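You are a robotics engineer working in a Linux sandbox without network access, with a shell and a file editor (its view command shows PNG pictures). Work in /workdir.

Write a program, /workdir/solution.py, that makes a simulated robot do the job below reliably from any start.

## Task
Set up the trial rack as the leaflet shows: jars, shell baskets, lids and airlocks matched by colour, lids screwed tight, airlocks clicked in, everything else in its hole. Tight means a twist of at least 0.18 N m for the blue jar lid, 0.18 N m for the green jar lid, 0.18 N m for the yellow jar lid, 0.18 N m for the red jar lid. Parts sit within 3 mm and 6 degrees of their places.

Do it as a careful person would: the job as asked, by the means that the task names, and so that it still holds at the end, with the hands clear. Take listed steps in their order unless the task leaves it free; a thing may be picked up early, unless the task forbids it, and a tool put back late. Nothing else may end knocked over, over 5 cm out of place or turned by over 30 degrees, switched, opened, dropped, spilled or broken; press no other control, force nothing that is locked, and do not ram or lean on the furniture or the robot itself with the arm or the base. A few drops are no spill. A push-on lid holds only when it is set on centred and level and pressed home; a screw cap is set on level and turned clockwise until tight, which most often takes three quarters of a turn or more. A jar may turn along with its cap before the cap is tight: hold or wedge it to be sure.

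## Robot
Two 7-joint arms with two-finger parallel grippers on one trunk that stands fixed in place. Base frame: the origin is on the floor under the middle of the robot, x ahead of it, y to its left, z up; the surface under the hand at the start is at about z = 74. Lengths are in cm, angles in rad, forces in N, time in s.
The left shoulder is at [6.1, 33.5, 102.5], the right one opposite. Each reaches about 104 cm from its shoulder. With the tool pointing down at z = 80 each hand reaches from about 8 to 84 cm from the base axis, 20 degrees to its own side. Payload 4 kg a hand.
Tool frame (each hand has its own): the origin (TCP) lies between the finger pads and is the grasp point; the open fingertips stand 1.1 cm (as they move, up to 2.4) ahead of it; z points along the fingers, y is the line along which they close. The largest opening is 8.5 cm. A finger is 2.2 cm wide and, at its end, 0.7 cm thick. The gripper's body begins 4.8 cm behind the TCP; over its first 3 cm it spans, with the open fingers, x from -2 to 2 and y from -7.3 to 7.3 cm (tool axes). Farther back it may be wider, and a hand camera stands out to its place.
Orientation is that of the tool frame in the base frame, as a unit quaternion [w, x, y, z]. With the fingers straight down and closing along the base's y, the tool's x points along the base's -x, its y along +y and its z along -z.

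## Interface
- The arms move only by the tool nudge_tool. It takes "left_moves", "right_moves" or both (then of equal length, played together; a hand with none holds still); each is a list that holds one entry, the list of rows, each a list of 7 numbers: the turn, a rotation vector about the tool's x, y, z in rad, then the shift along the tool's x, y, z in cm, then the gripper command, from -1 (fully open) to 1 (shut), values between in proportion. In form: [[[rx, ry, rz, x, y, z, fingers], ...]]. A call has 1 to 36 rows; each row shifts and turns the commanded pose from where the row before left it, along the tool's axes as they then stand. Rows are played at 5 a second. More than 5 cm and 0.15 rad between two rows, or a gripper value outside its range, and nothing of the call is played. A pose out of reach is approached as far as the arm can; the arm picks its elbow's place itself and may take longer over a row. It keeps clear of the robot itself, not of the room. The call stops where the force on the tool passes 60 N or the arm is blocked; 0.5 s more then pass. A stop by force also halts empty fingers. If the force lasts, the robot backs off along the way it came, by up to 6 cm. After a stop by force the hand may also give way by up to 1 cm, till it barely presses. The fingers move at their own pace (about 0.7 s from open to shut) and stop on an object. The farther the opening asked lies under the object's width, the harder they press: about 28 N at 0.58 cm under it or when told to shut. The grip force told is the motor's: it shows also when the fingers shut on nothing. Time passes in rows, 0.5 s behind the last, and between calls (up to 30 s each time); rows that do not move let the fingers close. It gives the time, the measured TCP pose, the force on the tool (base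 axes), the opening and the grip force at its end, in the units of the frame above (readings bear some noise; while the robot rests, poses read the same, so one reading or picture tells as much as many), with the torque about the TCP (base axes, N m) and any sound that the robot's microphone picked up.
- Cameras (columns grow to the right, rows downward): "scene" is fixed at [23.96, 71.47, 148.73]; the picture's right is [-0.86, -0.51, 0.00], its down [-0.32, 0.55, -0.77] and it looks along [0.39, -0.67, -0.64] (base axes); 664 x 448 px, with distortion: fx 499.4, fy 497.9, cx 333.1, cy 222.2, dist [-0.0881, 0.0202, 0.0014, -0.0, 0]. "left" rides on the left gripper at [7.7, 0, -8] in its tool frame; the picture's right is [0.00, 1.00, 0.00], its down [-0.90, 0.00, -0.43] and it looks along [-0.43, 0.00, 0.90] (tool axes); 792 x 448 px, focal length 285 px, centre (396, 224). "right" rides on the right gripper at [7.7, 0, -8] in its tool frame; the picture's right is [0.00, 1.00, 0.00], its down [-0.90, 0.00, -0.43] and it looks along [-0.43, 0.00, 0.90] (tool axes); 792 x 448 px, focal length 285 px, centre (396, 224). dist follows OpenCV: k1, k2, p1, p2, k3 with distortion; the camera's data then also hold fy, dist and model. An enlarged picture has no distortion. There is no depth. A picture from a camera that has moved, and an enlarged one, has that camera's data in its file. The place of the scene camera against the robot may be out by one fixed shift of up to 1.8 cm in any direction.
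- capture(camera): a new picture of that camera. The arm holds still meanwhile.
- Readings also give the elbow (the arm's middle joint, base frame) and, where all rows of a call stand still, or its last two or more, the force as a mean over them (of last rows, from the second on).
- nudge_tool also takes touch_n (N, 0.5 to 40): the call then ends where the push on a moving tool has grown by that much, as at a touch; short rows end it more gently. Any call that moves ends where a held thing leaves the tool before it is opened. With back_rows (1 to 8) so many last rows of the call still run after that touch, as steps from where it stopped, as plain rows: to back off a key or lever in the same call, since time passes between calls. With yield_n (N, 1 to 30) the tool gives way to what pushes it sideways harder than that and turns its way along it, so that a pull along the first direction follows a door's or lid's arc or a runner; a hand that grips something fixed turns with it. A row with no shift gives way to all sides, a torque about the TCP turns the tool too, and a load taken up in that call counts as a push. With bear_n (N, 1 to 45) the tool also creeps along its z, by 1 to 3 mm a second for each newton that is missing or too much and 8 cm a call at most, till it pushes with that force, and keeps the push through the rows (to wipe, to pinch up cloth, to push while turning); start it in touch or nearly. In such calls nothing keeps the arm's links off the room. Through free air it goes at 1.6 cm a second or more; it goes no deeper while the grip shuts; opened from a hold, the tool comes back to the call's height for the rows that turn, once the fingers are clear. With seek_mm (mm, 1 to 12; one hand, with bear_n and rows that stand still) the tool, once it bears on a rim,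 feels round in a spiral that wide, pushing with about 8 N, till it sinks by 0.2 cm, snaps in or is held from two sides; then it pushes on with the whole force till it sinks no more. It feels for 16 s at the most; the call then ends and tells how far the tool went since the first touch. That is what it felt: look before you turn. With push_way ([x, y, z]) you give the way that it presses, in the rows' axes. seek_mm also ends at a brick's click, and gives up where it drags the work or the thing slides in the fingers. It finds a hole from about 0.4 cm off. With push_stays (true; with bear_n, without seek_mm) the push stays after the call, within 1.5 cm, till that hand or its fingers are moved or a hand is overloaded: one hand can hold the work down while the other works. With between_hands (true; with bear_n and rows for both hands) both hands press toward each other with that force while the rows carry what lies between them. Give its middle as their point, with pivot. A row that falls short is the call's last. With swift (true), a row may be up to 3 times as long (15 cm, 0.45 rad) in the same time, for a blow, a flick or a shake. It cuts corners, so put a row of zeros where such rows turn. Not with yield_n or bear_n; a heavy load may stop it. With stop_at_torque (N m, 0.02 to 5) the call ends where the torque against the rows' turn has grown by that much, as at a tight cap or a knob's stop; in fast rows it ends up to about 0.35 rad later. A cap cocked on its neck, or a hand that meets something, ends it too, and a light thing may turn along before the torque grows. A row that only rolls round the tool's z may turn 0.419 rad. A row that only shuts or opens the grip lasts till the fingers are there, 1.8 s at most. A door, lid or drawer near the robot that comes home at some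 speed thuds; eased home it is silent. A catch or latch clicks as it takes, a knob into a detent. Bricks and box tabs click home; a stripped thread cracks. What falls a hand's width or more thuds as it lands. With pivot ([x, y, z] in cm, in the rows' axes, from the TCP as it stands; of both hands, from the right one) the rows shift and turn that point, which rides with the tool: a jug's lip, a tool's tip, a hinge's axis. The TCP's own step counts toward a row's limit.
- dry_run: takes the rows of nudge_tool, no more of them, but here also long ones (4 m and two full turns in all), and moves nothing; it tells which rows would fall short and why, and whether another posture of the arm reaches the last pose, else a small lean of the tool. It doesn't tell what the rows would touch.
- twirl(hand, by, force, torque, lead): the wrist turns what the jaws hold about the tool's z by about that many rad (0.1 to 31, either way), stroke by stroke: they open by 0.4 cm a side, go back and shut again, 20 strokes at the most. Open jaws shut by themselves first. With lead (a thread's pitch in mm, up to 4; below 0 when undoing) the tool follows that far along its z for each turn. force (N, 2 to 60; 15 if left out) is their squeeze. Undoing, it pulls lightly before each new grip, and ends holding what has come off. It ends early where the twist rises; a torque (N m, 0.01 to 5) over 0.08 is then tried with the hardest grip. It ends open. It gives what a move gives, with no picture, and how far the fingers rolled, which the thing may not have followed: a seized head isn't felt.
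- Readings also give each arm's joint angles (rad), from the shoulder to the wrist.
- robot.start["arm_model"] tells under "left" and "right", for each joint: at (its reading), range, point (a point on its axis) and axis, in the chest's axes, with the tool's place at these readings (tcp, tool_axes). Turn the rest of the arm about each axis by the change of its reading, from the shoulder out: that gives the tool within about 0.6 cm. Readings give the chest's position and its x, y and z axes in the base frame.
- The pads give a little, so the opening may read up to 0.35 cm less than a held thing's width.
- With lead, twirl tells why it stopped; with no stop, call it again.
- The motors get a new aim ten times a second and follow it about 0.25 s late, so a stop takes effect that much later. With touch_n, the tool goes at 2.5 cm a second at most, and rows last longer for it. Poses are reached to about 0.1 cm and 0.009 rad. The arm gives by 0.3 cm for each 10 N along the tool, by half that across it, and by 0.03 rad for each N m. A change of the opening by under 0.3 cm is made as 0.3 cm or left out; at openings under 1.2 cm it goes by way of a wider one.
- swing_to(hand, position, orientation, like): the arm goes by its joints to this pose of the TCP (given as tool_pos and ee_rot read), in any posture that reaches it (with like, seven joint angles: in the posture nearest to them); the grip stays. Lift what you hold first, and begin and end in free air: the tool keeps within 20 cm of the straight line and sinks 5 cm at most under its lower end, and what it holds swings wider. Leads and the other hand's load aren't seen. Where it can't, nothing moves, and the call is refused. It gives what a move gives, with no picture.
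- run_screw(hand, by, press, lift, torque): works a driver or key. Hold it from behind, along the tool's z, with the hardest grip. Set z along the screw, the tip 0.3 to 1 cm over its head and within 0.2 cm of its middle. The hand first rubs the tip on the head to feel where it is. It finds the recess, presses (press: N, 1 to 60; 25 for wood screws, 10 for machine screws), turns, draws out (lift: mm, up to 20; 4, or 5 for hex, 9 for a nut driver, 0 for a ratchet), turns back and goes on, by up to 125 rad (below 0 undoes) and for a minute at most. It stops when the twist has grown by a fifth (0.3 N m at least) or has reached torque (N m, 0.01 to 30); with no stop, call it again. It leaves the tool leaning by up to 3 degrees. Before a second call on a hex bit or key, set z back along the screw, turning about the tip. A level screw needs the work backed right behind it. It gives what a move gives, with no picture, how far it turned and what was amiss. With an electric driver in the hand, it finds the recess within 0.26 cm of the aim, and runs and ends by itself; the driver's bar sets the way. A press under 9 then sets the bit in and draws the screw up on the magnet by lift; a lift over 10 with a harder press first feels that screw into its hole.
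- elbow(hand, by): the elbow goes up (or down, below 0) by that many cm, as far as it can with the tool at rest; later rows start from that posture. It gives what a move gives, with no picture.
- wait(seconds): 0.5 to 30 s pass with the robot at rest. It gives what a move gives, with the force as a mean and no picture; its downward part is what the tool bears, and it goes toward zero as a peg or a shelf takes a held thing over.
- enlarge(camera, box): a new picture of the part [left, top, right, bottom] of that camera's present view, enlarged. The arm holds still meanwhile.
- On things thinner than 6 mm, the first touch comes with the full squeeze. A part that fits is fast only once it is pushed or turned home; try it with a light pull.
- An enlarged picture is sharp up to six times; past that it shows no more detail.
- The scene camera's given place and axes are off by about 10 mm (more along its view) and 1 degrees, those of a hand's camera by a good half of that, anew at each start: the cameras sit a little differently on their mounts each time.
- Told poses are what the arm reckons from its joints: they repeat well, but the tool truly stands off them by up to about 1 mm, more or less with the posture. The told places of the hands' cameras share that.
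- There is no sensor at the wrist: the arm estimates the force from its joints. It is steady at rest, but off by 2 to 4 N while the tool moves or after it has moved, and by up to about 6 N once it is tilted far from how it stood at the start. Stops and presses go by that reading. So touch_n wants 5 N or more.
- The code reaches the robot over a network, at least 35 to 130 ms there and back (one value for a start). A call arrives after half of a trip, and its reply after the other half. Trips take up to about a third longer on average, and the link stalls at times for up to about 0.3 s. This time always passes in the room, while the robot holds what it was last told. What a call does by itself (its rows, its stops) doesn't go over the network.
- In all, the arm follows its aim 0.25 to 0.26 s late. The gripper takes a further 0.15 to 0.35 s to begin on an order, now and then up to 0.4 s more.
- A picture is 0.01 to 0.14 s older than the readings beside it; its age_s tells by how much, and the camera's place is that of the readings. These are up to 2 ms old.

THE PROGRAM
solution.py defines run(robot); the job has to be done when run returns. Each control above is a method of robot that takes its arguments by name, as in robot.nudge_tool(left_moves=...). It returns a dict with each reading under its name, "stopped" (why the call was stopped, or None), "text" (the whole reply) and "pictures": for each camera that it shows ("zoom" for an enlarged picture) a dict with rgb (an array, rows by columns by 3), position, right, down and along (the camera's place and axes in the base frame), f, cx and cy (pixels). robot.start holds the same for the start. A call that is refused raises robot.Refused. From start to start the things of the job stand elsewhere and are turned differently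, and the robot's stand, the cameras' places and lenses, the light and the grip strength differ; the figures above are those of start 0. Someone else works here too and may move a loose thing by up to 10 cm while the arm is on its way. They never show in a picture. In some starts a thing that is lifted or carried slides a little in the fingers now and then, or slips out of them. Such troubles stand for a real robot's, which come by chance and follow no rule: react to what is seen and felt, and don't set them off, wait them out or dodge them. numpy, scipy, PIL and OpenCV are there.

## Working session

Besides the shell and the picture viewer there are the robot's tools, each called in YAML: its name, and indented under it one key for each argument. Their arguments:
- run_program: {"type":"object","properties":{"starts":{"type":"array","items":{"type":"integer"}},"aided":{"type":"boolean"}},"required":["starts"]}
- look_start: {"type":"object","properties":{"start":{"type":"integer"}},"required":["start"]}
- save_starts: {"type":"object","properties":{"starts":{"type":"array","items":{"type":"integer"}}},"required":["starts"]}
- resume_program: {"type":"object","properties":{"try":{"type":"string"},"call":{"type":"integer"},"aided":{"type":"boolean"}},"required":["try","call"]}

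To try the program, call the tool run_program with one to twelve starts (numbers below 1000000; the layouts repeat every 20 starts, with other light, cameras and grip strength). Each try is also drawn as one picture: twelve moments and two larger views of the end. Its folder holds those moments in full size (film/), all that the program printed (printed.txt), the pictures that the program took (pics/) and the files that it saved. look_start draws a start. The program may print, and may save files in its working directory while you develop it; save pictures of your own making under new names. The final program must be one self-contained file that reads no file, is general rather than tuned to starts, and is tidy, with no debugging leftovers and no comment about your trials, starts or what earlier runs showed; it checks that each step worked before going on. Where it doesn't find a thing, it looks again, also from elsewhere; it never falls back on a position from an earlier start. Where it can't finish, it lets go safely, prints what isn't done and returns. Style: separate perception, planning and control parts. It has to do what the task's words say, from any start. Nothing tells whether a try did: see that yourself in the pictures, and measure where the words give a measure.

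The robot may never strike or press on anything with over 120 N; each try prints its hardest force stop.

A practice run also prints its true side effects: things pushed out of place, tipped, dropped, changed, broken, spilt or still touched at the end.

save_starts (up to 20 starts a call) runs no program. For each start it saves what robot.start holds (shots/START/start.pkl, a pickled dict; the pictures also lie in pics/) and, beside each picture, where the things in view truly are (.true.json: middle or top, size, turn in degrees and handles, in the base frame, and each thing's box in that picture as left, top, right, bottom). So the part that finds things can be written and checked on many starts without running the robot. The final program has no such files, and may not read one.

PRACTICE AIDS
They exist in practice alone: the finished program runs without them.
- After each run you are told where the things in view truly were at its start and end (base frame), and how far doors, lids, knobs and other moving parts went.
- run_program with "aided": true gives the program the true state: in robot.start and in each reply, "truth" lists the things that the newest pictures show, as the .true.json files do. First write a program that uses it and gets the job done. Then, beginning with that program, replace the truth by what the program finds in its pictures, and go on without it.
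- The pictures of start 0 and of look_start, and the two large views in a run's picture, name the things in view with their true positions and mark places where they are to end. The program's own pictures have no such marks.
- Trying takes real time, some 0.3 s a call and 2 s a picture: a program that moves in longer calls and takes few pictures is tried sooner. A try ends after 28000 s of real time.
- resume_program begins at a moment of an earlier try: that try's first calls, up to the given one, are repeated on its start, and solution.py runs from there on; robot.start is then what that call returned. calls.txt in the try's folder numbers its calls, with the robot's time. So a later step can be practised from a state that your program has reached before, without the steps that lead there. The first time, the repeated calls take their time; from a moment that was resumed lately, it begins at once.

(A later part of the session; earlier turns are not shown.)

```bash
cd /workdir; grep -h calibrate runs/01[356]*/dev.txt | sed 's/array//g' | cut -c1-200 | awk '{$1="";$2="";$3="";print}' | tr -s ' '; n=$(grep -n "MOVE.*green basket" runs/016_start74/dev.txt | head -1 | cut -d: -f1); sed -n "$n,+22p" runs/016_start74/dev.txt | cut -c1-220;  n=$(grep -n "MOVE.*green lid" runs/016_start74/dev.txt | head -1 | cut -d: -f1); sed -n "$n,+16p" runs/016_start74/dev.txt | cut -c1-220
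```

```text
 [58.98 0.04 77.94] 6 {'left': ([-0.3 , -0.56, 0.11, 0.51, 0.28, 0.01]), 'right': ([ 0.05, 0.04, 0.1 , -0.03, -0.55, 0.41])}
 [53.88 10.02 77.96] 6 {'left': ([ 0.15, -0.21, -0.73, -0.22, 0.03, 0.54]), 'right': ([-0.38, -0.15, -0.71, 0.09, -0.25, -1.01])}
 [54.07 5.01 77.91] 6 {'left': ([-0.27, 0.12, -0.69, 0.17, -0.15, -0.59]), 'right': ([ 0.33, 0.03, 0.57, 0.03, -0.19, -0.1 ])}
 [49.04 -9.92 77.92] 6 {'left': ([-0.22, -0.15, -0.06, -0.09, -0.57, 0.17]), 'right': ([-0.01, 0.17, 1.66, -0.13, 0.01, -0.2 ])}
 [58.97 0.04 77.93] 6 {'left': ([ 0.28, -0.22, 0.78, 0. , -0.24, 0.14]), 'right': ([-0.16, 0.04, 0.1 , 0.3 , -0. , -0.16])}
 [ 69. -10.01 77.9 ] 6 {'left': ([-0.66, 0.15, -0.06, 0.59, -0.19, 0.1 ]), 'right': ([ 0.27, 0.26, 0.2 , -0.38, -0.08, 0.09])}
 [59.01 -5.08 77.89] 6 {'left': ([ 0.24, 0.45, -0.95, 0.14, 0.51, 0.01]), 'right': ([ 0.44, 0. , 0.76, -0.11, 0.01, 0.74])}
 [53.93 -5.03 77.91] 6 {'left': ([-0.06, 0.22, -0.52, -0.27, -0.41, -0.35]), 'right': ([ 0.05, -0.72, 0.56, 0.76, 0.41, 0.07])}
 [58.95 -4.98 77.94] 6 {'left': ([ 0.91, 0.03, -1.08, -0.49, -0.03, 0.36]), 'right': ([ 0.49, 0.18, 0.17, -0.48, 0.63, -0.12])}
 [69.07 -9.93 77.9 ] 6 {'left': ([-0.26, 0.24, 0. , 0.23, -0.11, 0.31]), 'right': ([-0.26, -0.17, -0.55, 0.02, 0.18, -0.94])}
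 [54.04 10.04 77.88] 6 {'left': ([ 0.15, -0.68, -0.76, 0.42, 0.26, -0.33]), 'right': ([-0.07, 0.08, 1.28, 0.46, 0.21, 0.2 ])}
 [48.94 -0.07 77.95] 6 {'left': ([ 0.34, 0.34, 0.17, 0.09, 0.17, -0.01]), 'right': ([-0.16, 0.23, -0.68, -0.2 , 0.31, 0.33])}
 [58.94 5.06 77.91] 6 {'left': ([ 0.26, 0.26, 0.49, -0.23, 0.04, 0.32]), 'right': ([-0.36, 0.01, 0.34, 0.42, 0.12, 0.36])}
 [64.03 -4.87 77.9 ] 6 {'left': ([-0.07, 0.26, -0.77, -0.04, 0.2 , 0.3 ]), 'right': ([-0.24, 0.49, 0.58, 0.48, -0.36, 0.67])}
 [58.94 -0.11 77.92] 6 {'left': ([ 0.6 , -0.09, 1.2 , -0.72, -0.33, 0.12]), 'right': ([-0.02, 0.36, -2.29, 0.16, -0.11, -0.05])}
 [54.07 -5. 77.92] 6 {'left': ([ 0.02, -0.02, 0.08, -0.49, 0.3 , -0.13]), 'right': ([-0.03, 0.13, 0.13, -0.23, 0.07, 0.21])}
 [58.97 4.94 77.96] 6 {'left': ([-0.3 , 0.73, 0.35, -0.13, 0.38, 0.45]), 'right': ([-0.16, 0.24, 0.02, 0.36, 0.15, 0.07])}
 [69.06 -4.93 77.93] 6 {'left': ([-0.43, -0.46, -0.17, 0.19, 0.27, 0.29]), 'right': ([-0.26, -0.21, -0.39, 0.37, -0.13, 0.22])}
 [58.93 -5.04 77.92] 6 {'left': ([-0.06, -0.65, -1.61, -0.49, -0.72, -0.3 ]), 'right': ([ 0.41, 0.71, -0.07, 0.31, -0.34, 0.03])}
[244 530s] MOVE 0.2s ('green basket [ 55.02 -31.14  78.49] tilt0.0 yaw-131 truth[ 55.  -31.   78.5] tilt0 yaw-90.0', 'right', 'cost 0.2 tilt 0', 6.6, 6.0, 'seat')
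[246 535s]   refit 1 sup 0.95 n117 share 0.84 [-0.11  0.11  0.01 -0.04 -0.05  0.01] green basket [ 54.91 -31.03  78.49] tilt0.0 yaw-131 truth[ 55.  -31.   78.5] tilt0 yaw-90.0 over inf
[249 541s]   took 4.32
[253 550s]   anchor right [ 0.02 -0.05 -0.07 -0.01  0.07 -0.03]
[253 550s]   anchor left [ 0.05  0.06 -0.07  0.03  0.14 -0.01]
[253 550s]   held 2 sup 0.83 in tool [ 0.49 -0.06 -0.89  0.52  0.62  0.89] green basket [62.05  4.09 89.3 ] tilt0.7 yaw-136 truth[62.   4.2 89.3] tilt0 yaw-94.0
[255 558s]   call nudge_tool right {'touch_n': 6.0} [61.74, 4.27, 85.93] F [4.0, -0.3, 1.2] T [0.09, 0.0, 0.1] o 4.32 ['touch']
[255 558s]   touch gap 0.78
[256 560s]   call nudge_tool right {'bear_n': 14.0} [61.72, 4.28, 85.9] F [1.9, -2.1, 14.2] T [-0.07, 0.08, 0.16] o 4.32 []
[257 561s]   call nudge_tool right {'bear_n': 5.0} [61.71, 4.27, 85.9] F [4.9, -0.1, 4.7] T [0.08, -0.08, 0.17] o 4.32 []
[257 561s]   bear 14.0 {} gap 0.75
[261 564s]   anchor right [ 0.   -0.03 -0.04  0.03  0.04 -0.03]
[261 564s]   anchor left [ 0.06  0.05 -0.09  0.04  0.14  0.01]
[261 564s]   refit 2 sup 0.81 n158 share 0.86 [-0.2   0.08  0.02  0.67 -0.22  0.01] green basket [61.79  4.16 81.55] tilt0.3 yaw-136 truth[61.8  4.3 81.5] tilt0 yaw-94.0 over 0.03
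[263 574s] MOVE 0.2s ('yellow basket [ 49.55 -23.82  78.53] tilt0.0 yaw-143 truth[ 49.6 -23.7  78.5] tilt0 yaw-68.0', 'right', 'cost 0.1 tilt 0', 6.6, 6.0, 'seat')
[265 579s]   refit 1 sup 0.96 n115 share 0.95 [-0.02 -0.01 -0.   -0.   -0.   -0.01] yellow basket [ 49.53 -23.82  78.53] tilt0.0 yaw-143 truth[ 49.6 -23.7  78.5] tilt0 yaw-68.0 over inf
[268 586s]   took 4.37
[272 593s]   anchor right [ 0.05  0.01  0.05  0.03  0.02 -0.03]
[272 593s]   anchor left [ 0.02 -0.09 -0.03 -0.01  0.03  0.02]
[272 593s]   held 2 sup 0.85 in tool [ 0.42 -0.01 -0.73 -0.88 -0.33  0.99] yellow basket [61.85 -4.36 89.28] tilt0.7 yaw-151 truth[61.9 -4.2 89.2] tilt1 yaw-75.0
[274 602s]   call nudge_tool right {'touch_n': 6.0} [61.89, -4.57, 86.0] F [0.9, 0.5, 1.5] T [-0.02, -0.03, 0.03] o 4.37 ['touch']
[274 602s]   touch gap 0.82
[275 603s]   call nudge_tool right {'bear_n': 14.0} [61.97, -4.5, 85.98] F [-1.6, -0.5, 13.8] T [0.04, -0.02, -0.06] o 4.37 []
[330 790s] MOVE 1.9s ('green lid [ 35.74 -29.13  76.48] tilt16.3 yaw-69 truth[ 35.8 -29.   76.6] tilt15 yaw-95.0', 'right', 'cost 0.8 tilt 10', 2.0, 7.0, 'seat')
[332 796s]   refit 1 sup 0.97 n146 share 0.85 [-0.03  0.09 -0.01  0.26  0.51  0.33] green lid [ 35.72 -29.04  76.47] tilt15.8 yaw-69 truth[ 35.8 -29.   76.6] tilt15 yaw-95.0 over inf
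[335 804s]   took 5.29
[339 813s]   anchor right [ 0.   -0.03 -0.01  0.    0.05  0.02]
[339 813s]   anchor left [0.1  0.13 0.01 0.   0.03 0.03]
[339 813s]   held 2 sup 0.67 in tool [ 0.47 -0.03 -0.92 -0.38  0.42  0.05] green lid [61.83  4.07 89.25] tilt0.5 yaw-135 truth[61.8  4.2 89.2] tilt1 yaw-161.0
[341 819s]   call nudge_tool right {'touch_n': 6.0} [61.76, 4.35, 86.65] F [-0.3, 0.1, 1.1] T [0.01, -0.18, -0.05] o 5.29 ['touch']
[341 819s]   touch gap 1.29
[344 820s]   anchor right [ 0.01 -0.07 -0.01 -0.    0.04  0.  ]
[344 820s]   anchor left [ 0.11  0.13  0.04 -0.04  0.02  0.04]
[344 820s]   held 2 sup 0.73 in tool [-0.    0.01 -0.04 -0.18  0.9  -1.41] green lid [61.57  4.62 88.39] tilt0.7 yaw-133 truth[61.6  4.7 88.3] tilt1 yaw-161.0
[347 822s]   anchor right [-0.04 -0.04 -0.02 -0.01  0.03  0.02]
[347 822s]   anchor left [ 0.1   0.12  0.01 -0.01  0.02  0.02]
[347 822s]   held 2 sup 0.71 in tool [ 0.01 -0.02  0.04 -0.44 -0.96 -0.48] green lid [61.85  4.14 88.94] tilt0.7 yaw-133 truth[61.8  4.2 88.9] tilt2 yaw-161.0
[349 828s]   call nudge_tool right {'touch_n': 6.0} [61.75, 4.35, 86.64] F [0.4, 0.7, 0.0] T [-0.06, -0.19, 0.06] o 5.29 ['touch']
[349 828s]   touch gap 1.27
[352 832s]   call nudge_tool right {'touch_n': 6.0} [61.78, 4.46, 86.64] F [-1.1, 0.9, 0.9] T [-0.06, -0.29, -0.06] o 5.29 ['touch']
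```

```bash
cd /workdir; ls; wc -l src/*; cat src/00_head.py; cat src/20_models.py
```

```text
pics
runs
shots
solution.py
src
start0
tools
   130 src/00_head.py
   350 src/20_models.py
   668 src/30_perception.py
    81 src/40_kinematics.py
   348 src/50_planning.py
   425 src/60_control.py
    89 src/70_job.py
  2091 total
"""Sets up the trial rack as its leaflet shows.

Sections: geometry, models of the things, perception, kinematics, planning, control, the job.
Lengths are in cm and angles in rad; poses are 4 x 4 matrices in the base frame unless named otherwise.
"""
import contextlib
import copy
import functools
import itertools
from collections import Counter
from dataclasses import dataclass, replace

import cv2
import numpy as np
from scipy import ndimage
from scipy.spatial.transform import Rotation

# ======================================================================================================
# Geometry
# ======================================================================================================

X, Y, Z = np.eye(3)
HANDS = ("left", "right")
SIDE = {"left": 1.0, "right": -1.0}
TOOL_DOWN = np.diag([-1.0, 1.0, -1.0])


def other_hand(hand):
    return HANDS[1 - HANDS.index(hand)]


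def unit(v):
    return v / np.maximum(np.linalg.norm(v, axis=-1, keepdims=True), 1e-12)


def wrap(angle):
    return (angle + np.pi) % (2 * np.pi) - np.pi


def turn(rotvec):
    return Rotation.from_rotvec(rotvec).as_matrix()


def rotvec_of(rot):
    return Rotation.from_matrix(rot).as_rotvec()


def pose(position=(0, 0, 0), rot=np.eye(3)):
    position, rot = np.asarray(position, float), np.asarray(rot, float)
    out = np.zeros(np.broadcast_shapes(position.shape[:-1], rot.shape[:-2]) + (4, 4))
    out[..., :3, :3], out[..., :3, 3], out[..., 3, 3] = rot, position, 1
    return out


def inverse(frame):
    rot = np.swapaxes(frame[..., :3, :3], -1, -2)
    return pose(-(rot @ frame[..., :3, 3:])[..., 0], rot)


def apply(frame, points):
    """Points (n, 3) of one frame or of a stack of frames, in the outer frame."""
    return np.asarray(points, float) @ np.swapaxes(frame[..., :3, :3], -1, -2) + frame[..., None, :3, 3]


def shifted(frame, by):
    out = np.array(frame, float)
    out[..., :3, 3] += by
    return out


def moved(frame, twist, about):
    """A pose, or a stack of poses, after a shift twist[:3] and a turn twist[3:] about a point of its own frame."""
    rot = turn(twist[..., 3:]) @ frame[..., :3, :3]
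    return pose(frame[..., :3, 3] + twist[..., :3] + (frame[..., :3, :3] - rot) @ about, rot)


def twist_between(old, new, about):
    return np.r_[apply(new, [about])[0] - apply(old, [about])[0], rotvec_of(new[:3, :3] @ old[:3, :3].T)]


def swing(a, b):
    """Rotation vector of the shortest turn from direction a to direction b."""
    axis = np.cross(a, b)
    size = np.linalg.norm(axis, axis=-1, keepdims=True)
    return unit(axis + 1e-9 * X) * np.arctan2(size, np.sum(a * b, axis=-1, keepdims=True))


def angle_between(a, b):
    return float(np.arccos(np.clip(unit(a) @ unit(b), -1, 1)))


def spun(frame, angles):
    """A stack of poses: the frame turned about its own z axis by each of the angles."""
    return frame @ pose(rot=turn(np.outer(angles, Z)))


def tool_rot(yaw, lean=(0, 0, 0)):
    """Tool pointing down, turned by yaw about the vertical, then leant by a rotation vector."""
    return turn(lean) @ turn(np.multiply.outer(yaw, Z)) @ TOOL_DOWN


def poses_along(positions, rots, step, roll):
    """Even steps of a motion whose positions and rotations are functions of a share from 0 to 1."""
    probe = np.linspace(0, 1, 13)
    shifts = np.linalg.norm(np.diff(positions(probe), axis=0), axis=1)
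    turns = np.linalg.norm(rotvec_of(np.swapaxes(rots(probe)[:-1], 1, 2) @ rots(probe)[1:]), axis=1)
    count = int(np.ceil(12 * max(shifts.max() / step, turns.max() / roll, 1e-6)))
    shares = np.arange(1, count + 1) / count
    return pose(positions(shares), rots(shares))


def line(start, end, step=3.5, roll=0.12):
    """Poses on the straight way from one pose to another, without the first."""
    shift, rotvec = end[:3, 3] - start[:3, 3], rotvec_of(end[:3, :3] @ start[:3, :3].T)
    return poses_along(lambda share: start[:3, 3] + np.outer(share, shift),
                       lambda share: turn(np.outer(share, rotvec)) @ start[:3, :3], step, roll)


def level_lines(start, end, rider, step=3.5, roll=0.13):
    """Like line, but the rider (axes that are fixed in the moving frame) yaws about the vertical and leans no more
    than at the ends. Gives the way with the shorter yaw, then the one that yaws the other way round."""
    ends = np.array([start[:3, :3], end[:3, :3]]) @ rider
    leans = swing(Z, ends[:, :, 2])
    first, last = rotvec_of(turn(-leans) @ ends)[:, 2]
    shift, short = end[:3, 3] - start[:3, 3], wrap(last - first)
    for yaw in (short, short - np.copysign(2 * np.pi, short)):
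        if abs(yaw) < 5.7:
            yield poses_along(lambda share: start[:3, 3] + np.outer(share, shift),
                              lambda share: (turn(leans[0] + np.outer(share, leans[1] - leans[0]))
                                             @ turn(np.outer(first + share * yaw, Z)) @ rider.T), step, roll)

# ======================================================================================================
# Models of the things
# ======================================================================================================

COLOURS = ("blue", "green", "yellow", "red")

# What a pixel can be taken for. HIDDEN pixels tell nothing.
WOOD, BLUE, GREEN, YELLOW, RED, PINK, ORANGE, AMBER, PALE, WHITE, BLACK, ROSY, HIDDEN = range(13)
# Further paints of a model's faces. OWN stands for the colour that tells a thing from the others of its kind.
CREAM, MESH, GLASS, PLAIN, NOT_WHITE, ANY, OWN = range(13, 20)
COLOUR_LABEL = dict(zip(COLOURS, (BLUE, GREEN, YELLOW, RED)))


@dataclass
class Edges:
    """Points on a model's visible edges, each with the edge's way, the way into its painted side and that paint."""
    points: np.ndarray
    along: np.ndarray
    inward: np.ndarray
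    paints: np.ndarray

    def only(self, keep):
        return Edges(self.points[keep], self.along[keep], self.inward[keep], self.paints[keep])

    @staticmethod
    def joined(parts):
        return Edges(*map(np.concatenate, zip(*(vars(part).values() for part in parts))))

    @staticmethod
    def rectangle(middle, half, paint):
        """The sides of a level rectangle, given by its middle and half its size."""
        sides = []
        for out, along in ((X, Y), (-X, Y), (Y, X), (-Y, X)):
            length = along[:2] @ half - 0.25
            places = np.linspace(-length, length, 2 + int(length * 3))
            sides.append(Edges(middle + out * abs(out[:2] @ half) + np.outer(places, along), np.tile(along, (len(places), 1)),
                               np.tile(-out, (len(places), 1)), np.full(len(places), paint)))
        return Edges.joined(sides)


def disc(radius, z, paint=ANY):
    return radius, radius, radius, z, paint


def box_distance(points, low, high):
    excess = np.maximum(low - points, points - high)
    return np.linalg.norm(np.maximum(excess, 0), axis=-1) + np.minimum(excess.max(-1), 0)


class Shape:
    """A solid made of rings about its z axis, from its foot up.

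    A ring is a rounded rectangle: half its length, half its width, its corner radius, its height, and the
    paint of the face that leads from it to the next ring.
    """

    CELL, REACH = 0.05, 4.0
    SPACING = 0.19              # of the points on its edges
    SLIVER = 0.009              # a face that looks narrower than this angle has no edges that can be told apart

    def __init__(self, *rings, lines=(), patches=220):
        rings = np.array([disc(0, rings[0][3], rings[0][4]), *rings, disc(0, rings[-1][3])], float)
        self.height = rings[:, 3].max()
        self.lines = [line % (len(rings) - 1) for line in lines]
        self.paints = rings[:-1, 4].astype(int)
        cores = rings[:, :2] - rings[:, 2:3]
        signs, angles = self._outline(cores.any())
        self.outward = np.c_[np.cos(angles), np.sin(angles), 0 * angles]
        self.vertices = rings[:, 2, None, None] * self.outward + rings[:, 3, None, None] * Z
        self.vertices[..., :2] += cores[:, None] * signs
        self.slopes = np.diff(self.vertices, axis=0)
        around = np.linalg.norm(self.vertices - np.roll(self.vertices, 1, axis=1), axis=-1).cumsum(1)
        self.spaced = np.diff(around // self.SPACING, prepend=-1) > 0
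        self.normals = unit(self.slopes[..., 2:] * self.outward - np.sum(self.slopes * self.outward, -1)[..., None] * Z)
        self.middle = self.height / 2 * Z
        self.radius = np.linalg.norm(self.vertices - self.middle, axis=-1).max()
        self.skin = np.unique(self.vertices[:, ::2].reshape(-1, 3).round(2), axis=0)
        self._scatter_patches(patches)
        self.tables = [(core, self._distance_table(rings[1:-1][np.all(np.isclose(cores[1:-1], core), 1)]))
                       for core in np.unique(cores[1:-1].round(6), axis=0)]

    @staticmethod
    def _outline(has_flats):
        if not has_flats:
            return np.zeros((48, 2)), np.linspace(0, 2 * np.pi, 48, endpoint=False)
        signs = np.r_[np.c_[np.ones(8), np.linspace(-0.85, 0.85, 8)], np.ones((6, 2))]
        angles = np.r_[np.zeros(8), np.linspace(0, np.pi / 2, 6)]
        quarters = np.arange(4) * np.pi / 2
        return (np.concatenate([signs @ turn(q * Z)[:2, :2].T for q in quarters]),
                np.concatenate([angles + q for q in quarters]))

    def _scatter_patches(self, count):
        """Small patches of equal area that cover the painted faces."""
        sides = np.roll(self.vertices, -1, axis=1) - self.vertices
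        areas = np.linalg.norm(np.cross(self.slopes, (sides[1:] + sides[:-1]) / 2), axis=-1)
        areas[self.paints == ANY] = 0
        shares = (np.arange(count) + 0.5) / count
        face, place = np.unravel_index(np.searchsorted(np.cumsum(areas) / areas.sum(), shares), areas.shape)
        low, high = (np.linalg.norm(sides[face + k, place], axis=1) ** 2 for k in (0, 1))
        up, around = (np.arange(count) * step % 1 for step in (0.618034, 0.754878))
        up = (up * (np.sqrt(low) + np.sqrt(high)) / (np.sqrt(low) + np.sqrt(low + up * (high - low)) + 1e-9))[:, None]
        self.patches = (self.vertices[face, place] + up * self.slopes[face, place]
                        + around[:, None] * ((1 - up) * sides[face, place] + up * sides[face + 1, place]))
        self.patch_normals = self.normals[face, place] * areas.sum() / count
        self.patch_paints = self.paints[face]

    def _distance_table(self, rings):
        """By height and by distance from the rectangle that these rings' corners are rounded about."""
        profile = np.r_[[[0, rings[0, 3]]], rings[:, 2:4], [[0, rings[-1, 3]]]] + [0, self.REACH]
        inside = np.zeros((int((self.height + 2 * self.REACH) / self.CELL),
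                           int((profile[:, 0].max() + self.REACH) / self.CELL)), np.uint8)
        cv2.fillPoly(inside, [(profile / self.CELL).round().astype(np.int32)], 1)
        return self.CELL * (ndimage.distance_transform_edt(1 - inside) - ndimage.distance_transform_edt(inside) + inside)

    def distance(self, points):
        """From the surface, below zero inside; it levels off at REACH."""
        distances = []
        for core, table in self.tables:
            out = np.linalg.norm(np.maximum(np.abs(points[..., :2]) - core, 0), axis=-1)
            rows = np.clip((points[..., 2] + self.REACH) / self.CELL + 0.5, 0, table.shape[0] - 1)
            distances.append(table[rows.astype(int), np.minimum(out / self.CELL + 0.5, table.shape[1] - 1).astype(int)])
        return functools.reduce(np.minimum, distances)

    def edges(self, eye):
        """Outlines, creases and borders between paints, as seen from a point in the shape's own frame."""
        facing = np.sum(self.normals * (eye - self.vertices[:-1]), -1)
        lengths = np.linalg.norm(self.slopes, axis=-1)
        seen, found = facing > 0, []
        sliver = seen & (lengths > 0.5) & (lengths * facing / np.sum((eye - self.vertices[:-1]) ** 2, -1) < self.SLIVER)
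        for face, paint in enumerate(self.paints):
            if paint in (ANY, MESH):
                continue
            for ring, other, way in ((face, face - 1, 1), (face + 1, face + 1, -1)):
                if 0 <= other < len(self.paints):
                    border = ~seen[other] | (self.paints[other] != paint)
                    crease = (way > 0) & ((np.sum(self.normals[face] * self.normals[other], 1) < 0.5) | (ring in self.lines))
                    on = seen[face] & ~sliver[face] & ~sliver[other] & (border | crease) & self.spaced[ring]
                    found.append(Edges(self.vertices[ring, on], np.cross(Z, self.outward[on]),
                                       way * self.slopes[face, on], np.where(border, paint, ANY)[on]))
                    if paint == GLASS:
                        found[-1] = found[-1].only(found[-1].paints == GLASS)
            for place in np.flatnonzero(seen[face] != np.roll(seen[face], -1)):
                pair = [place, (place + 1) % seen.shape[1]]
                blend = facing[face, pair[::-1]] * [1, -1] / np.diff(facing[face, pair])
                foot, slope, normal = (blend @ part[face, pair] for part in (self.vertices, self.slopes, self.normals))
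                count = int(np.linalg.norm(np.cross(slope, unit(eye - foot))) / self.SPACING)
                found.append(Edges(foot + np.outer((np.arange(count) + 0.5) / max(count, 1), slope),
                                   np.tile(slope, (count, 1)), np.tile(-normal, (count, 1)), np.full(count, paint)))
        edges = Edges.joined(found)
        return edges.only(~self.hides(edges.points, eye, -0.07))

    def hides(self, points, eye, margin):
        """Whether the lines of sight to the points pass nearer to the shape than the margin."""
        ways = unit(eye - points)
        nearest = np.sum((self.middle - points) * ways, 1)
        steps = np.maximum(nearest[:, None] + np.linspace(-self.radius, self.radius, 40), 0)
        return self.distance(points[:, None] + steps[..., None] * ways[:, None]).min(1) < margin


@dataclass(frozen=True)
class Grip:
    """Where the pads may take a part."""
    height: float               # of the middle of their contact, over the part's foot
    overlap: float              # by which the fingertips pass that middle
    width: float
    cost: float = 0
    quarters: tuple = None      # quarter turns about the part at which the pads meet flats; None if it is round there


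@dataclass(frozen=True, eq=False)
class Kind:
    """A kind of part: its shape, where it is gripped, and how high its foot is over the rack's top."""
    name: str
    shape: Shape
    grips: tuple
    entry: float                # where it first meets what takes it
    seat: float                 # where it comes to rest
    likeness: int = 0           # in how many ways, turned about its axis, it goes there; 0 if it is round
    reversed_about: float = 0   # its colours look the same when it is turned end for end about this height
    push: float = 0             # force that it needs to click in
    askew: float = 0.01         # by what angle it may lean towards a pad when it is gripped


FLATS = (0, 1, 2, 3)
JAR = Kind("jar", Shape(
    (2.2, 2.2, 0.88, 0, GLASS), (2.5, 2.5, 1.18, 0.3, GLASS), (2.52, 2.52, 1.2, 2.8, OWN), (2.52, 2.52, 1.2, 5.6, GLASS),
    (2.5, 2.5, 1.18, 6.0, GLASS), (2.2, 2.2, 0.88, 6.3, GLASS), disc(2.15, 6.3, GLASS), disc(2.15, 8.0), patches=400),
    grips=(Grip(4.7, 1.3, 5.0, 0, FLATS), Grip(5.2, 0.8, 5.0, 0.4, FLATS), Grip(7.2, 0.8, 4.3, 1.5), Grip(2.5, 1.0, 5.0, 3, FLATS)),
    entry=0.0, seat=-2.2, likeness=4, reversed_about=4.2)
BASKET = Kind("basket", Shape(
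    disc(1.4, 0), disc(1.7, 0.3), disc(1.7, 0.6, MESH), disc(1.7, 5.4), disc(1.7, 5.8, OWN), disc(2.2, 5.8, OWN),
    disc(2.2, 7.2, OWN), disc(1.55, 7.2)),
    grips=(Grip(6.6, 0.75, 4.4), Grip(2.6, 1.0, 3.4, 3)), entry=5.8, seat=0.0)
LID = Kind("lid", Shape(
    disc(2.7, 0, OWN), disc(2.7, 3.1, OWN), disc(1.1, 3.1, BLACK), disc(1.1, 3.8, BLACK)),
    grips=(Grip(2.0, 1.0, 5.4), Grip(2.4, 0.7, 5.4, 0.5), Grip(1.2, 0.8, 5.4, 3)), entry=7.2, seat=5.25)
AIRLOCK = Kind("airlock", Shape(
    disc(0.38, 0, OWN), disc(0.5, 0.12, OWN), disc(0.5, 1.0, OWN), disc(0.8, 1.0, OWN), disc(0.8, 1.7, GLASS),
    disc(1.0, 1.7, GLASS), disc(1.4, 2.15, GLASS), disc(1.4, 5.0, OWN), disc(1.48, 5.0, OWN), disc(1.48, 6.0, OWN),
    disc(1.33, 6.2, OWN)),
    grips=(Grip(5.4, 1.4, 3.0), Grip(5.2, 0.8, 3.0, 0.3), Grip(3.2, 0.8, 2.8, 3)), entry=8.4, seat=7.4, push=25,
    askew=0.04)
FUNNEL = Kind("funnel", Shape(
    disc(0.55, 0, OWN), disc(0.55, 2.0, OWN), disc(0.9, 2.0, OWN), disc(0.9, 2.3, OWN), disc(2.6, 4.7, OWN),
    disc(2.6, 5.8, OWN), disc(2.42, 5.8, OWN), lines=[-1]),
    grips=(Grip(5.25, 0.9, 5.2), Grip(5.25, 0.3, 5.2, 2.5), Grip(1.0, 0.6, 1.1, 3)), entry=0.0, seat=-2.0)
BOTTLE = Kind("bottle", Shape(
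    disc(1.8, 0, OWN), disc(2.1, 0.3, OWN), disc(2.1, 3.0, CREAM), disc(2.1, 5.8, OWN), disc(2.1, 6.4, OWN),
    disc(1.0, 8.0, PALE), disc(1.18, 8.0, PALE), disc(1.18, 9.5, PALE)),
    grips=(Grip(5.2, 1.2, 4.2), Grip(5.6, 0.8, 4.2, 0.4), Grip(8.8, 0.7, 2.4, 1.5), Grip(2.5, 1.0, 4.2, 3)),
    entry=0.0, seat=-2.2)
MARKER = Kind("marker", Shape(
    (0.22, 2.13, 0.09, 0, CREAM), (0.3, 2.21, 0.17, 0.08, CREAM), (0.3, 2.21, 0.17, 5.92, OWN), (0.22, 2.13, 0.09, 6.0, OWN)),
    grips=(Grip(4.8, 1.2, 4.5, 0, (0, 2)), Grip(5.0, 1.0, 0.6, 1.0, (1, 3)), Grip(4.8, 0.25, 4.5, 1.5, (0, 2))),
    entry=0.0, seat=-2.2, likeness=1)
CUP = Kind("cup", Shape(
    disc(1.45, 0, OWN), disc(1.7, 0.25, OWN), disc(1.7, 4.55, OWN), disc(1.45, 4.55, OWN), lines=[-1]),
    grips=(Grip(3.8, 1.0, 3.4), Grip(4.0, 0.7, 3.4, 0.4), Grip(1.6, 0.8, 3.4, 3)),
    entry=0.0, seat=-2.2, reversed_about=2.3)

STEPS = ((JAR,), (BASKET,), (LID,), (AIRLOCK,), (FUNNEL, BOTTLE), (MARKER, CUP))       # the leaflet's order
STANDS_ON = {BASKET: JAR, LID: BASKET, AIRLOCK: LID}
LID_TIGHT_SEAT, THREAD_PITCH, LID_TORQUE = 4.6, 0.3, 0.35


def block(half_length, half_width, corner, height):
    return Shape((half_length, half_width, corner, 0, WOOD), (half_length, half_width, corner, height, WOOD))


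class Leaflet:
    """The leaflet's front, which leans back. Its origin is the middle of its foot; it faces -x."""

    HALF_WIDTH, HEIGHT, LEAN = 21.2, 30.2, 0.53
    middle = np.array([0, 0, 4.0])

    def __init__(self):
        across, up = (part.ravel() for part in np.meshgrid(np.arange(-25, 25.1, 2.0), np.arange(-3, 30, 2.0)))
        inside = (np.abs(across) < self.HALF_WIDTH) & (up > 0)
        self.patches, self.patch_paints = np.c_[0 * up, across, up], np.where(inside, PALE, NOT_WHITE)
        self.patch_normals = np.outer(np.where(inside, 4.0, 10.0), -X)
        front = Edges.rectangle(0 * X, (self.HEIGHT / 2, self.HALF_WIDTH), PALE)
        upright = turn(np.pi / 2 * Y).T
        self.borders = Edges(front.points @ upright + self.HEIGHT / 2 * Z, front.along @ upright, front.inward @ upright,
                             front.paints)

    def edges(self, eye):
        return self.borders

    def distance(self, points):
        """From the leaflet and the prop behind it."""
        return box_distance(points, np.array([0, -self.HALF_WIDTH, -20]), np.array([25, self.HALF_WIDTH, self.HEIGHT]))


class Rack:
    """The rack on its board. Its origin is the middle of its top; the jars' pockets lie towards +x."""

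    HALF = np.array([7.5, 17.5])
    TOP, BOARD, TABLE = 77.9, 74.9, 74.0
    middle = np.zeros(3)
    POCKETS = {colour: np.array([3.0, 12.75 - 8.5 * k, 0]) for k, colour in enumerate(COLOURS)}
    HOLES = {kind: np.array([-4.4, 13.0 - 8.5 * k, 0]) for k, kind in enumerate((BOTTLE, FUNNEL, CUP, MARKER))}
    BOARD_CORNERS = np.array([[-22, -44, -9], [10, 44, BOARD - TOP]])
    MARKER_STAND = np.array([-15, 4, BOARD - TOP])
    RING_STAND = block(1.2, 1.2, 1.2, 1.3)
    FIXTURES = (((0, 0), block(*HALF, 0.1, TOP - BOARD)), (MARKER_STAND[:2], block(1.1, 2.9, 0.1, 1.4)),
                *zip(((-15, -4), (-4, 23), (4, 39), (-4, -39), (4, -39)), [RING_STAND] * 5))
    LABEL_OFFSET, LABEL_HALF = np.array([-3.57, 0, 0]), np.array([0.7, 2.8])

    def __init__(self):
        borders = [Edges.rectangle(0 * X, self.HALF, ANY), Edges.rectangle(self.HOLES[MARKER], (0.35, 2.35), ANY)]
        patches = []
        for colour, pocket in self.POCKETS.items():
            label, paint = pocket + self.LABEL_OFFSET, COLOUR_LABEL[colour]
            borders += [Edges.rectangle(pocket, (2.59, 2.59), ANY), Edges.rectangle(label, self.LABEL_HALF, paint)]
            for across in (-2.3, 0, 2.3):
                patches += [(*(label + [along, across, 0]), paint) for along in (-0.45, 0.45)]
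                patches += [(*(label + [-1.3, across, 0]), PLAIN), (*(pocket + [across / 2, across / 2, -2.2]), paint),
                            (*(label + [across / 4, 3.6, 0]), PLAIN), (*(label + [across / 4, -3.6, 0]), PLAIN)]
        for kind, radius in ((BOTTLE, 2.2), (FUNNEL, 0.6), (CUP, 1.8)):
            angles = np.linspace(0, 2 * np.pi, int(radius * 14), endpoint=False)
            out = np.c_[np.cos(angles), np.sin(angles), 0 * angles]
            borders.append(Edges(self.HOLES[kind] + radius * out, np.cross(Z, out), -out, np.full(len(out), ANY)))
        self.borders = Edges.joined(borders)
        patches = np.array(patches)
        self.patches, self.patch_paints = patches[:, :3], patches[:, 3].astype(int)
        self.patch_normals = np.tile(Z, (len(patches), 1))

    def edges(self, eye):
        return self.borders

    @classmethod
    def floor(cls, points):
        """Height of the rack, the board or the table under points of the rack's frame, in that frame."""
        on_rack = np.all(np.abs(points[..., :2]) < cls.HALF, -1)
        on_board = np.all((points[..., :2] > cls.BOARD_CORNERS[0, :2]) & (points[..., :2] < cls.BOARD_CORNERS[1, :2]), -1)
        return np.select([on_rack, on_board], [cls.TOP, cls.BOARD], cls.TABLE) - cls.TOP


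class Gripper:
    """The hand in the tool frame, as blocks of eight corners each."""

    MAX_OPENING, FOCAL = 8.5, 285.0
    CAMERA = pose([7.73, 0, -8.04], [[0, -0.9027, -0.4303], [1, 0, 0], [0, -0.4303, 0.9027]])

    @staticmethod
    def tip(opening):
        """How far the fingertips stand ahead of the TCP."""
        return np.sqrt(5.7 ** 2 - (opening / 2 - 0.62) ** 2) - 3.29

    @staticmethod
    def _block(*ends):
        """From two rectangles, each given by its x range, y range and z."""
        return np.array([[[(x, y, z) for y in ys] for x in xs] for xs, ys, z in ends], float)

    @classmethod
    def fingers(cls, opening):
        half, tip = opening / 2, cls.tip(opening)
        pad, back, link = (half, half + 0.75), (half, half + 1.4), (half - 0.2, half + 3.0)
        one = np.array([cls._block(((-0.85, 0.85), pad, tip), ((-1.1, 1.1), pad, tip - 0.35)),
                        cls._block(((-1.1, 1.1), pad, tip - 0.35), ((-1.1, 1.1), pad, tip - 3.8)),
                        cls._block(((-0.7, 0.7), back, tip - 0.6), ((-0.7, 0.7), back, tip - 3.8)),
                        cls._block(((-1.4, 1.4), back, tip - 3.7), ((-1.9, 1.9), link, tip - 4.6)),
                        cls._block(((-1.9, 1.9), link, tip - 4.6), ((-1.9, 1.9), (0.4, 5.4 + half / 3), -8.8))])
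        return np.concatenate([one, one * [1, -1, 1]])

    @classmethod
    def body(cls):
        boxes = (((-2, 2), 4.2, -10, -4.8), ((-3.6, 3.6), 3.6, -20, -10), ((6.6, 10), 1.5, -11, -7.4),
                 ((3.6, 7), 1.0, -12.5, -9), ((3.5, 8), 4.6, -16.5, -13.5), ((-5.3, -2.8), 1.5, -11.8, -8.2),
                 ((-4.4, 4.4), 4.4, -36, -20))
        return np.array([cls._block((xs, (-y, y), back), (xs, (-y, y), front)) for xs, y, back, front in boxes])

    @classmethod
    @functools.lru_cache(maxsize=None)
    def skin(cls, opening, grip_width):
        """Points on the hand's surface, with the fingers as long as they get when they shut to the grip's width,
        and the room that each point should have to spare."""
        fingers = cls.fingers(opening)
        fingers[[0, 5], 0, ..., 2] = cls.tip(grip_width)
        fingers[[0, 5], 1, ..., 2] = fingers[[1, 6], 0, ..., 2] = cls.tip(grip_width) - 0.35
        spacings = [0.6, 0.7, 0.8, 1.1, 1.6] * 2 + [2.2, 2.4, 1.3, 1.8, 1.8, 1.8, 3.5]
        points, spare = [], []
        for corners, spacing in zip(np.concatenate([fingers, cls.body()]), spacings):
            counts = [2 + int(np.linalg.norm(np.diff(corners, axis=k), axis=-1).max() / spacing) for k in range(3)]
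            shares = np.array(list(itertools.product(*(np.linspace(0, 1, count) for count in counts))))
            shares = shares[np.any(shares % 1 == 0, axis=1)]
            points.append(np.einsum("ni,nj,nk,ijkx->nx", *(np.c_[1 - share, share] for share in shares.T), corners))
            spare.append(np.full(len(shares), 0.4 * max(spacing - 0.8, 0)))
        return np.concatenate(points), np.concatenate(spare)
```

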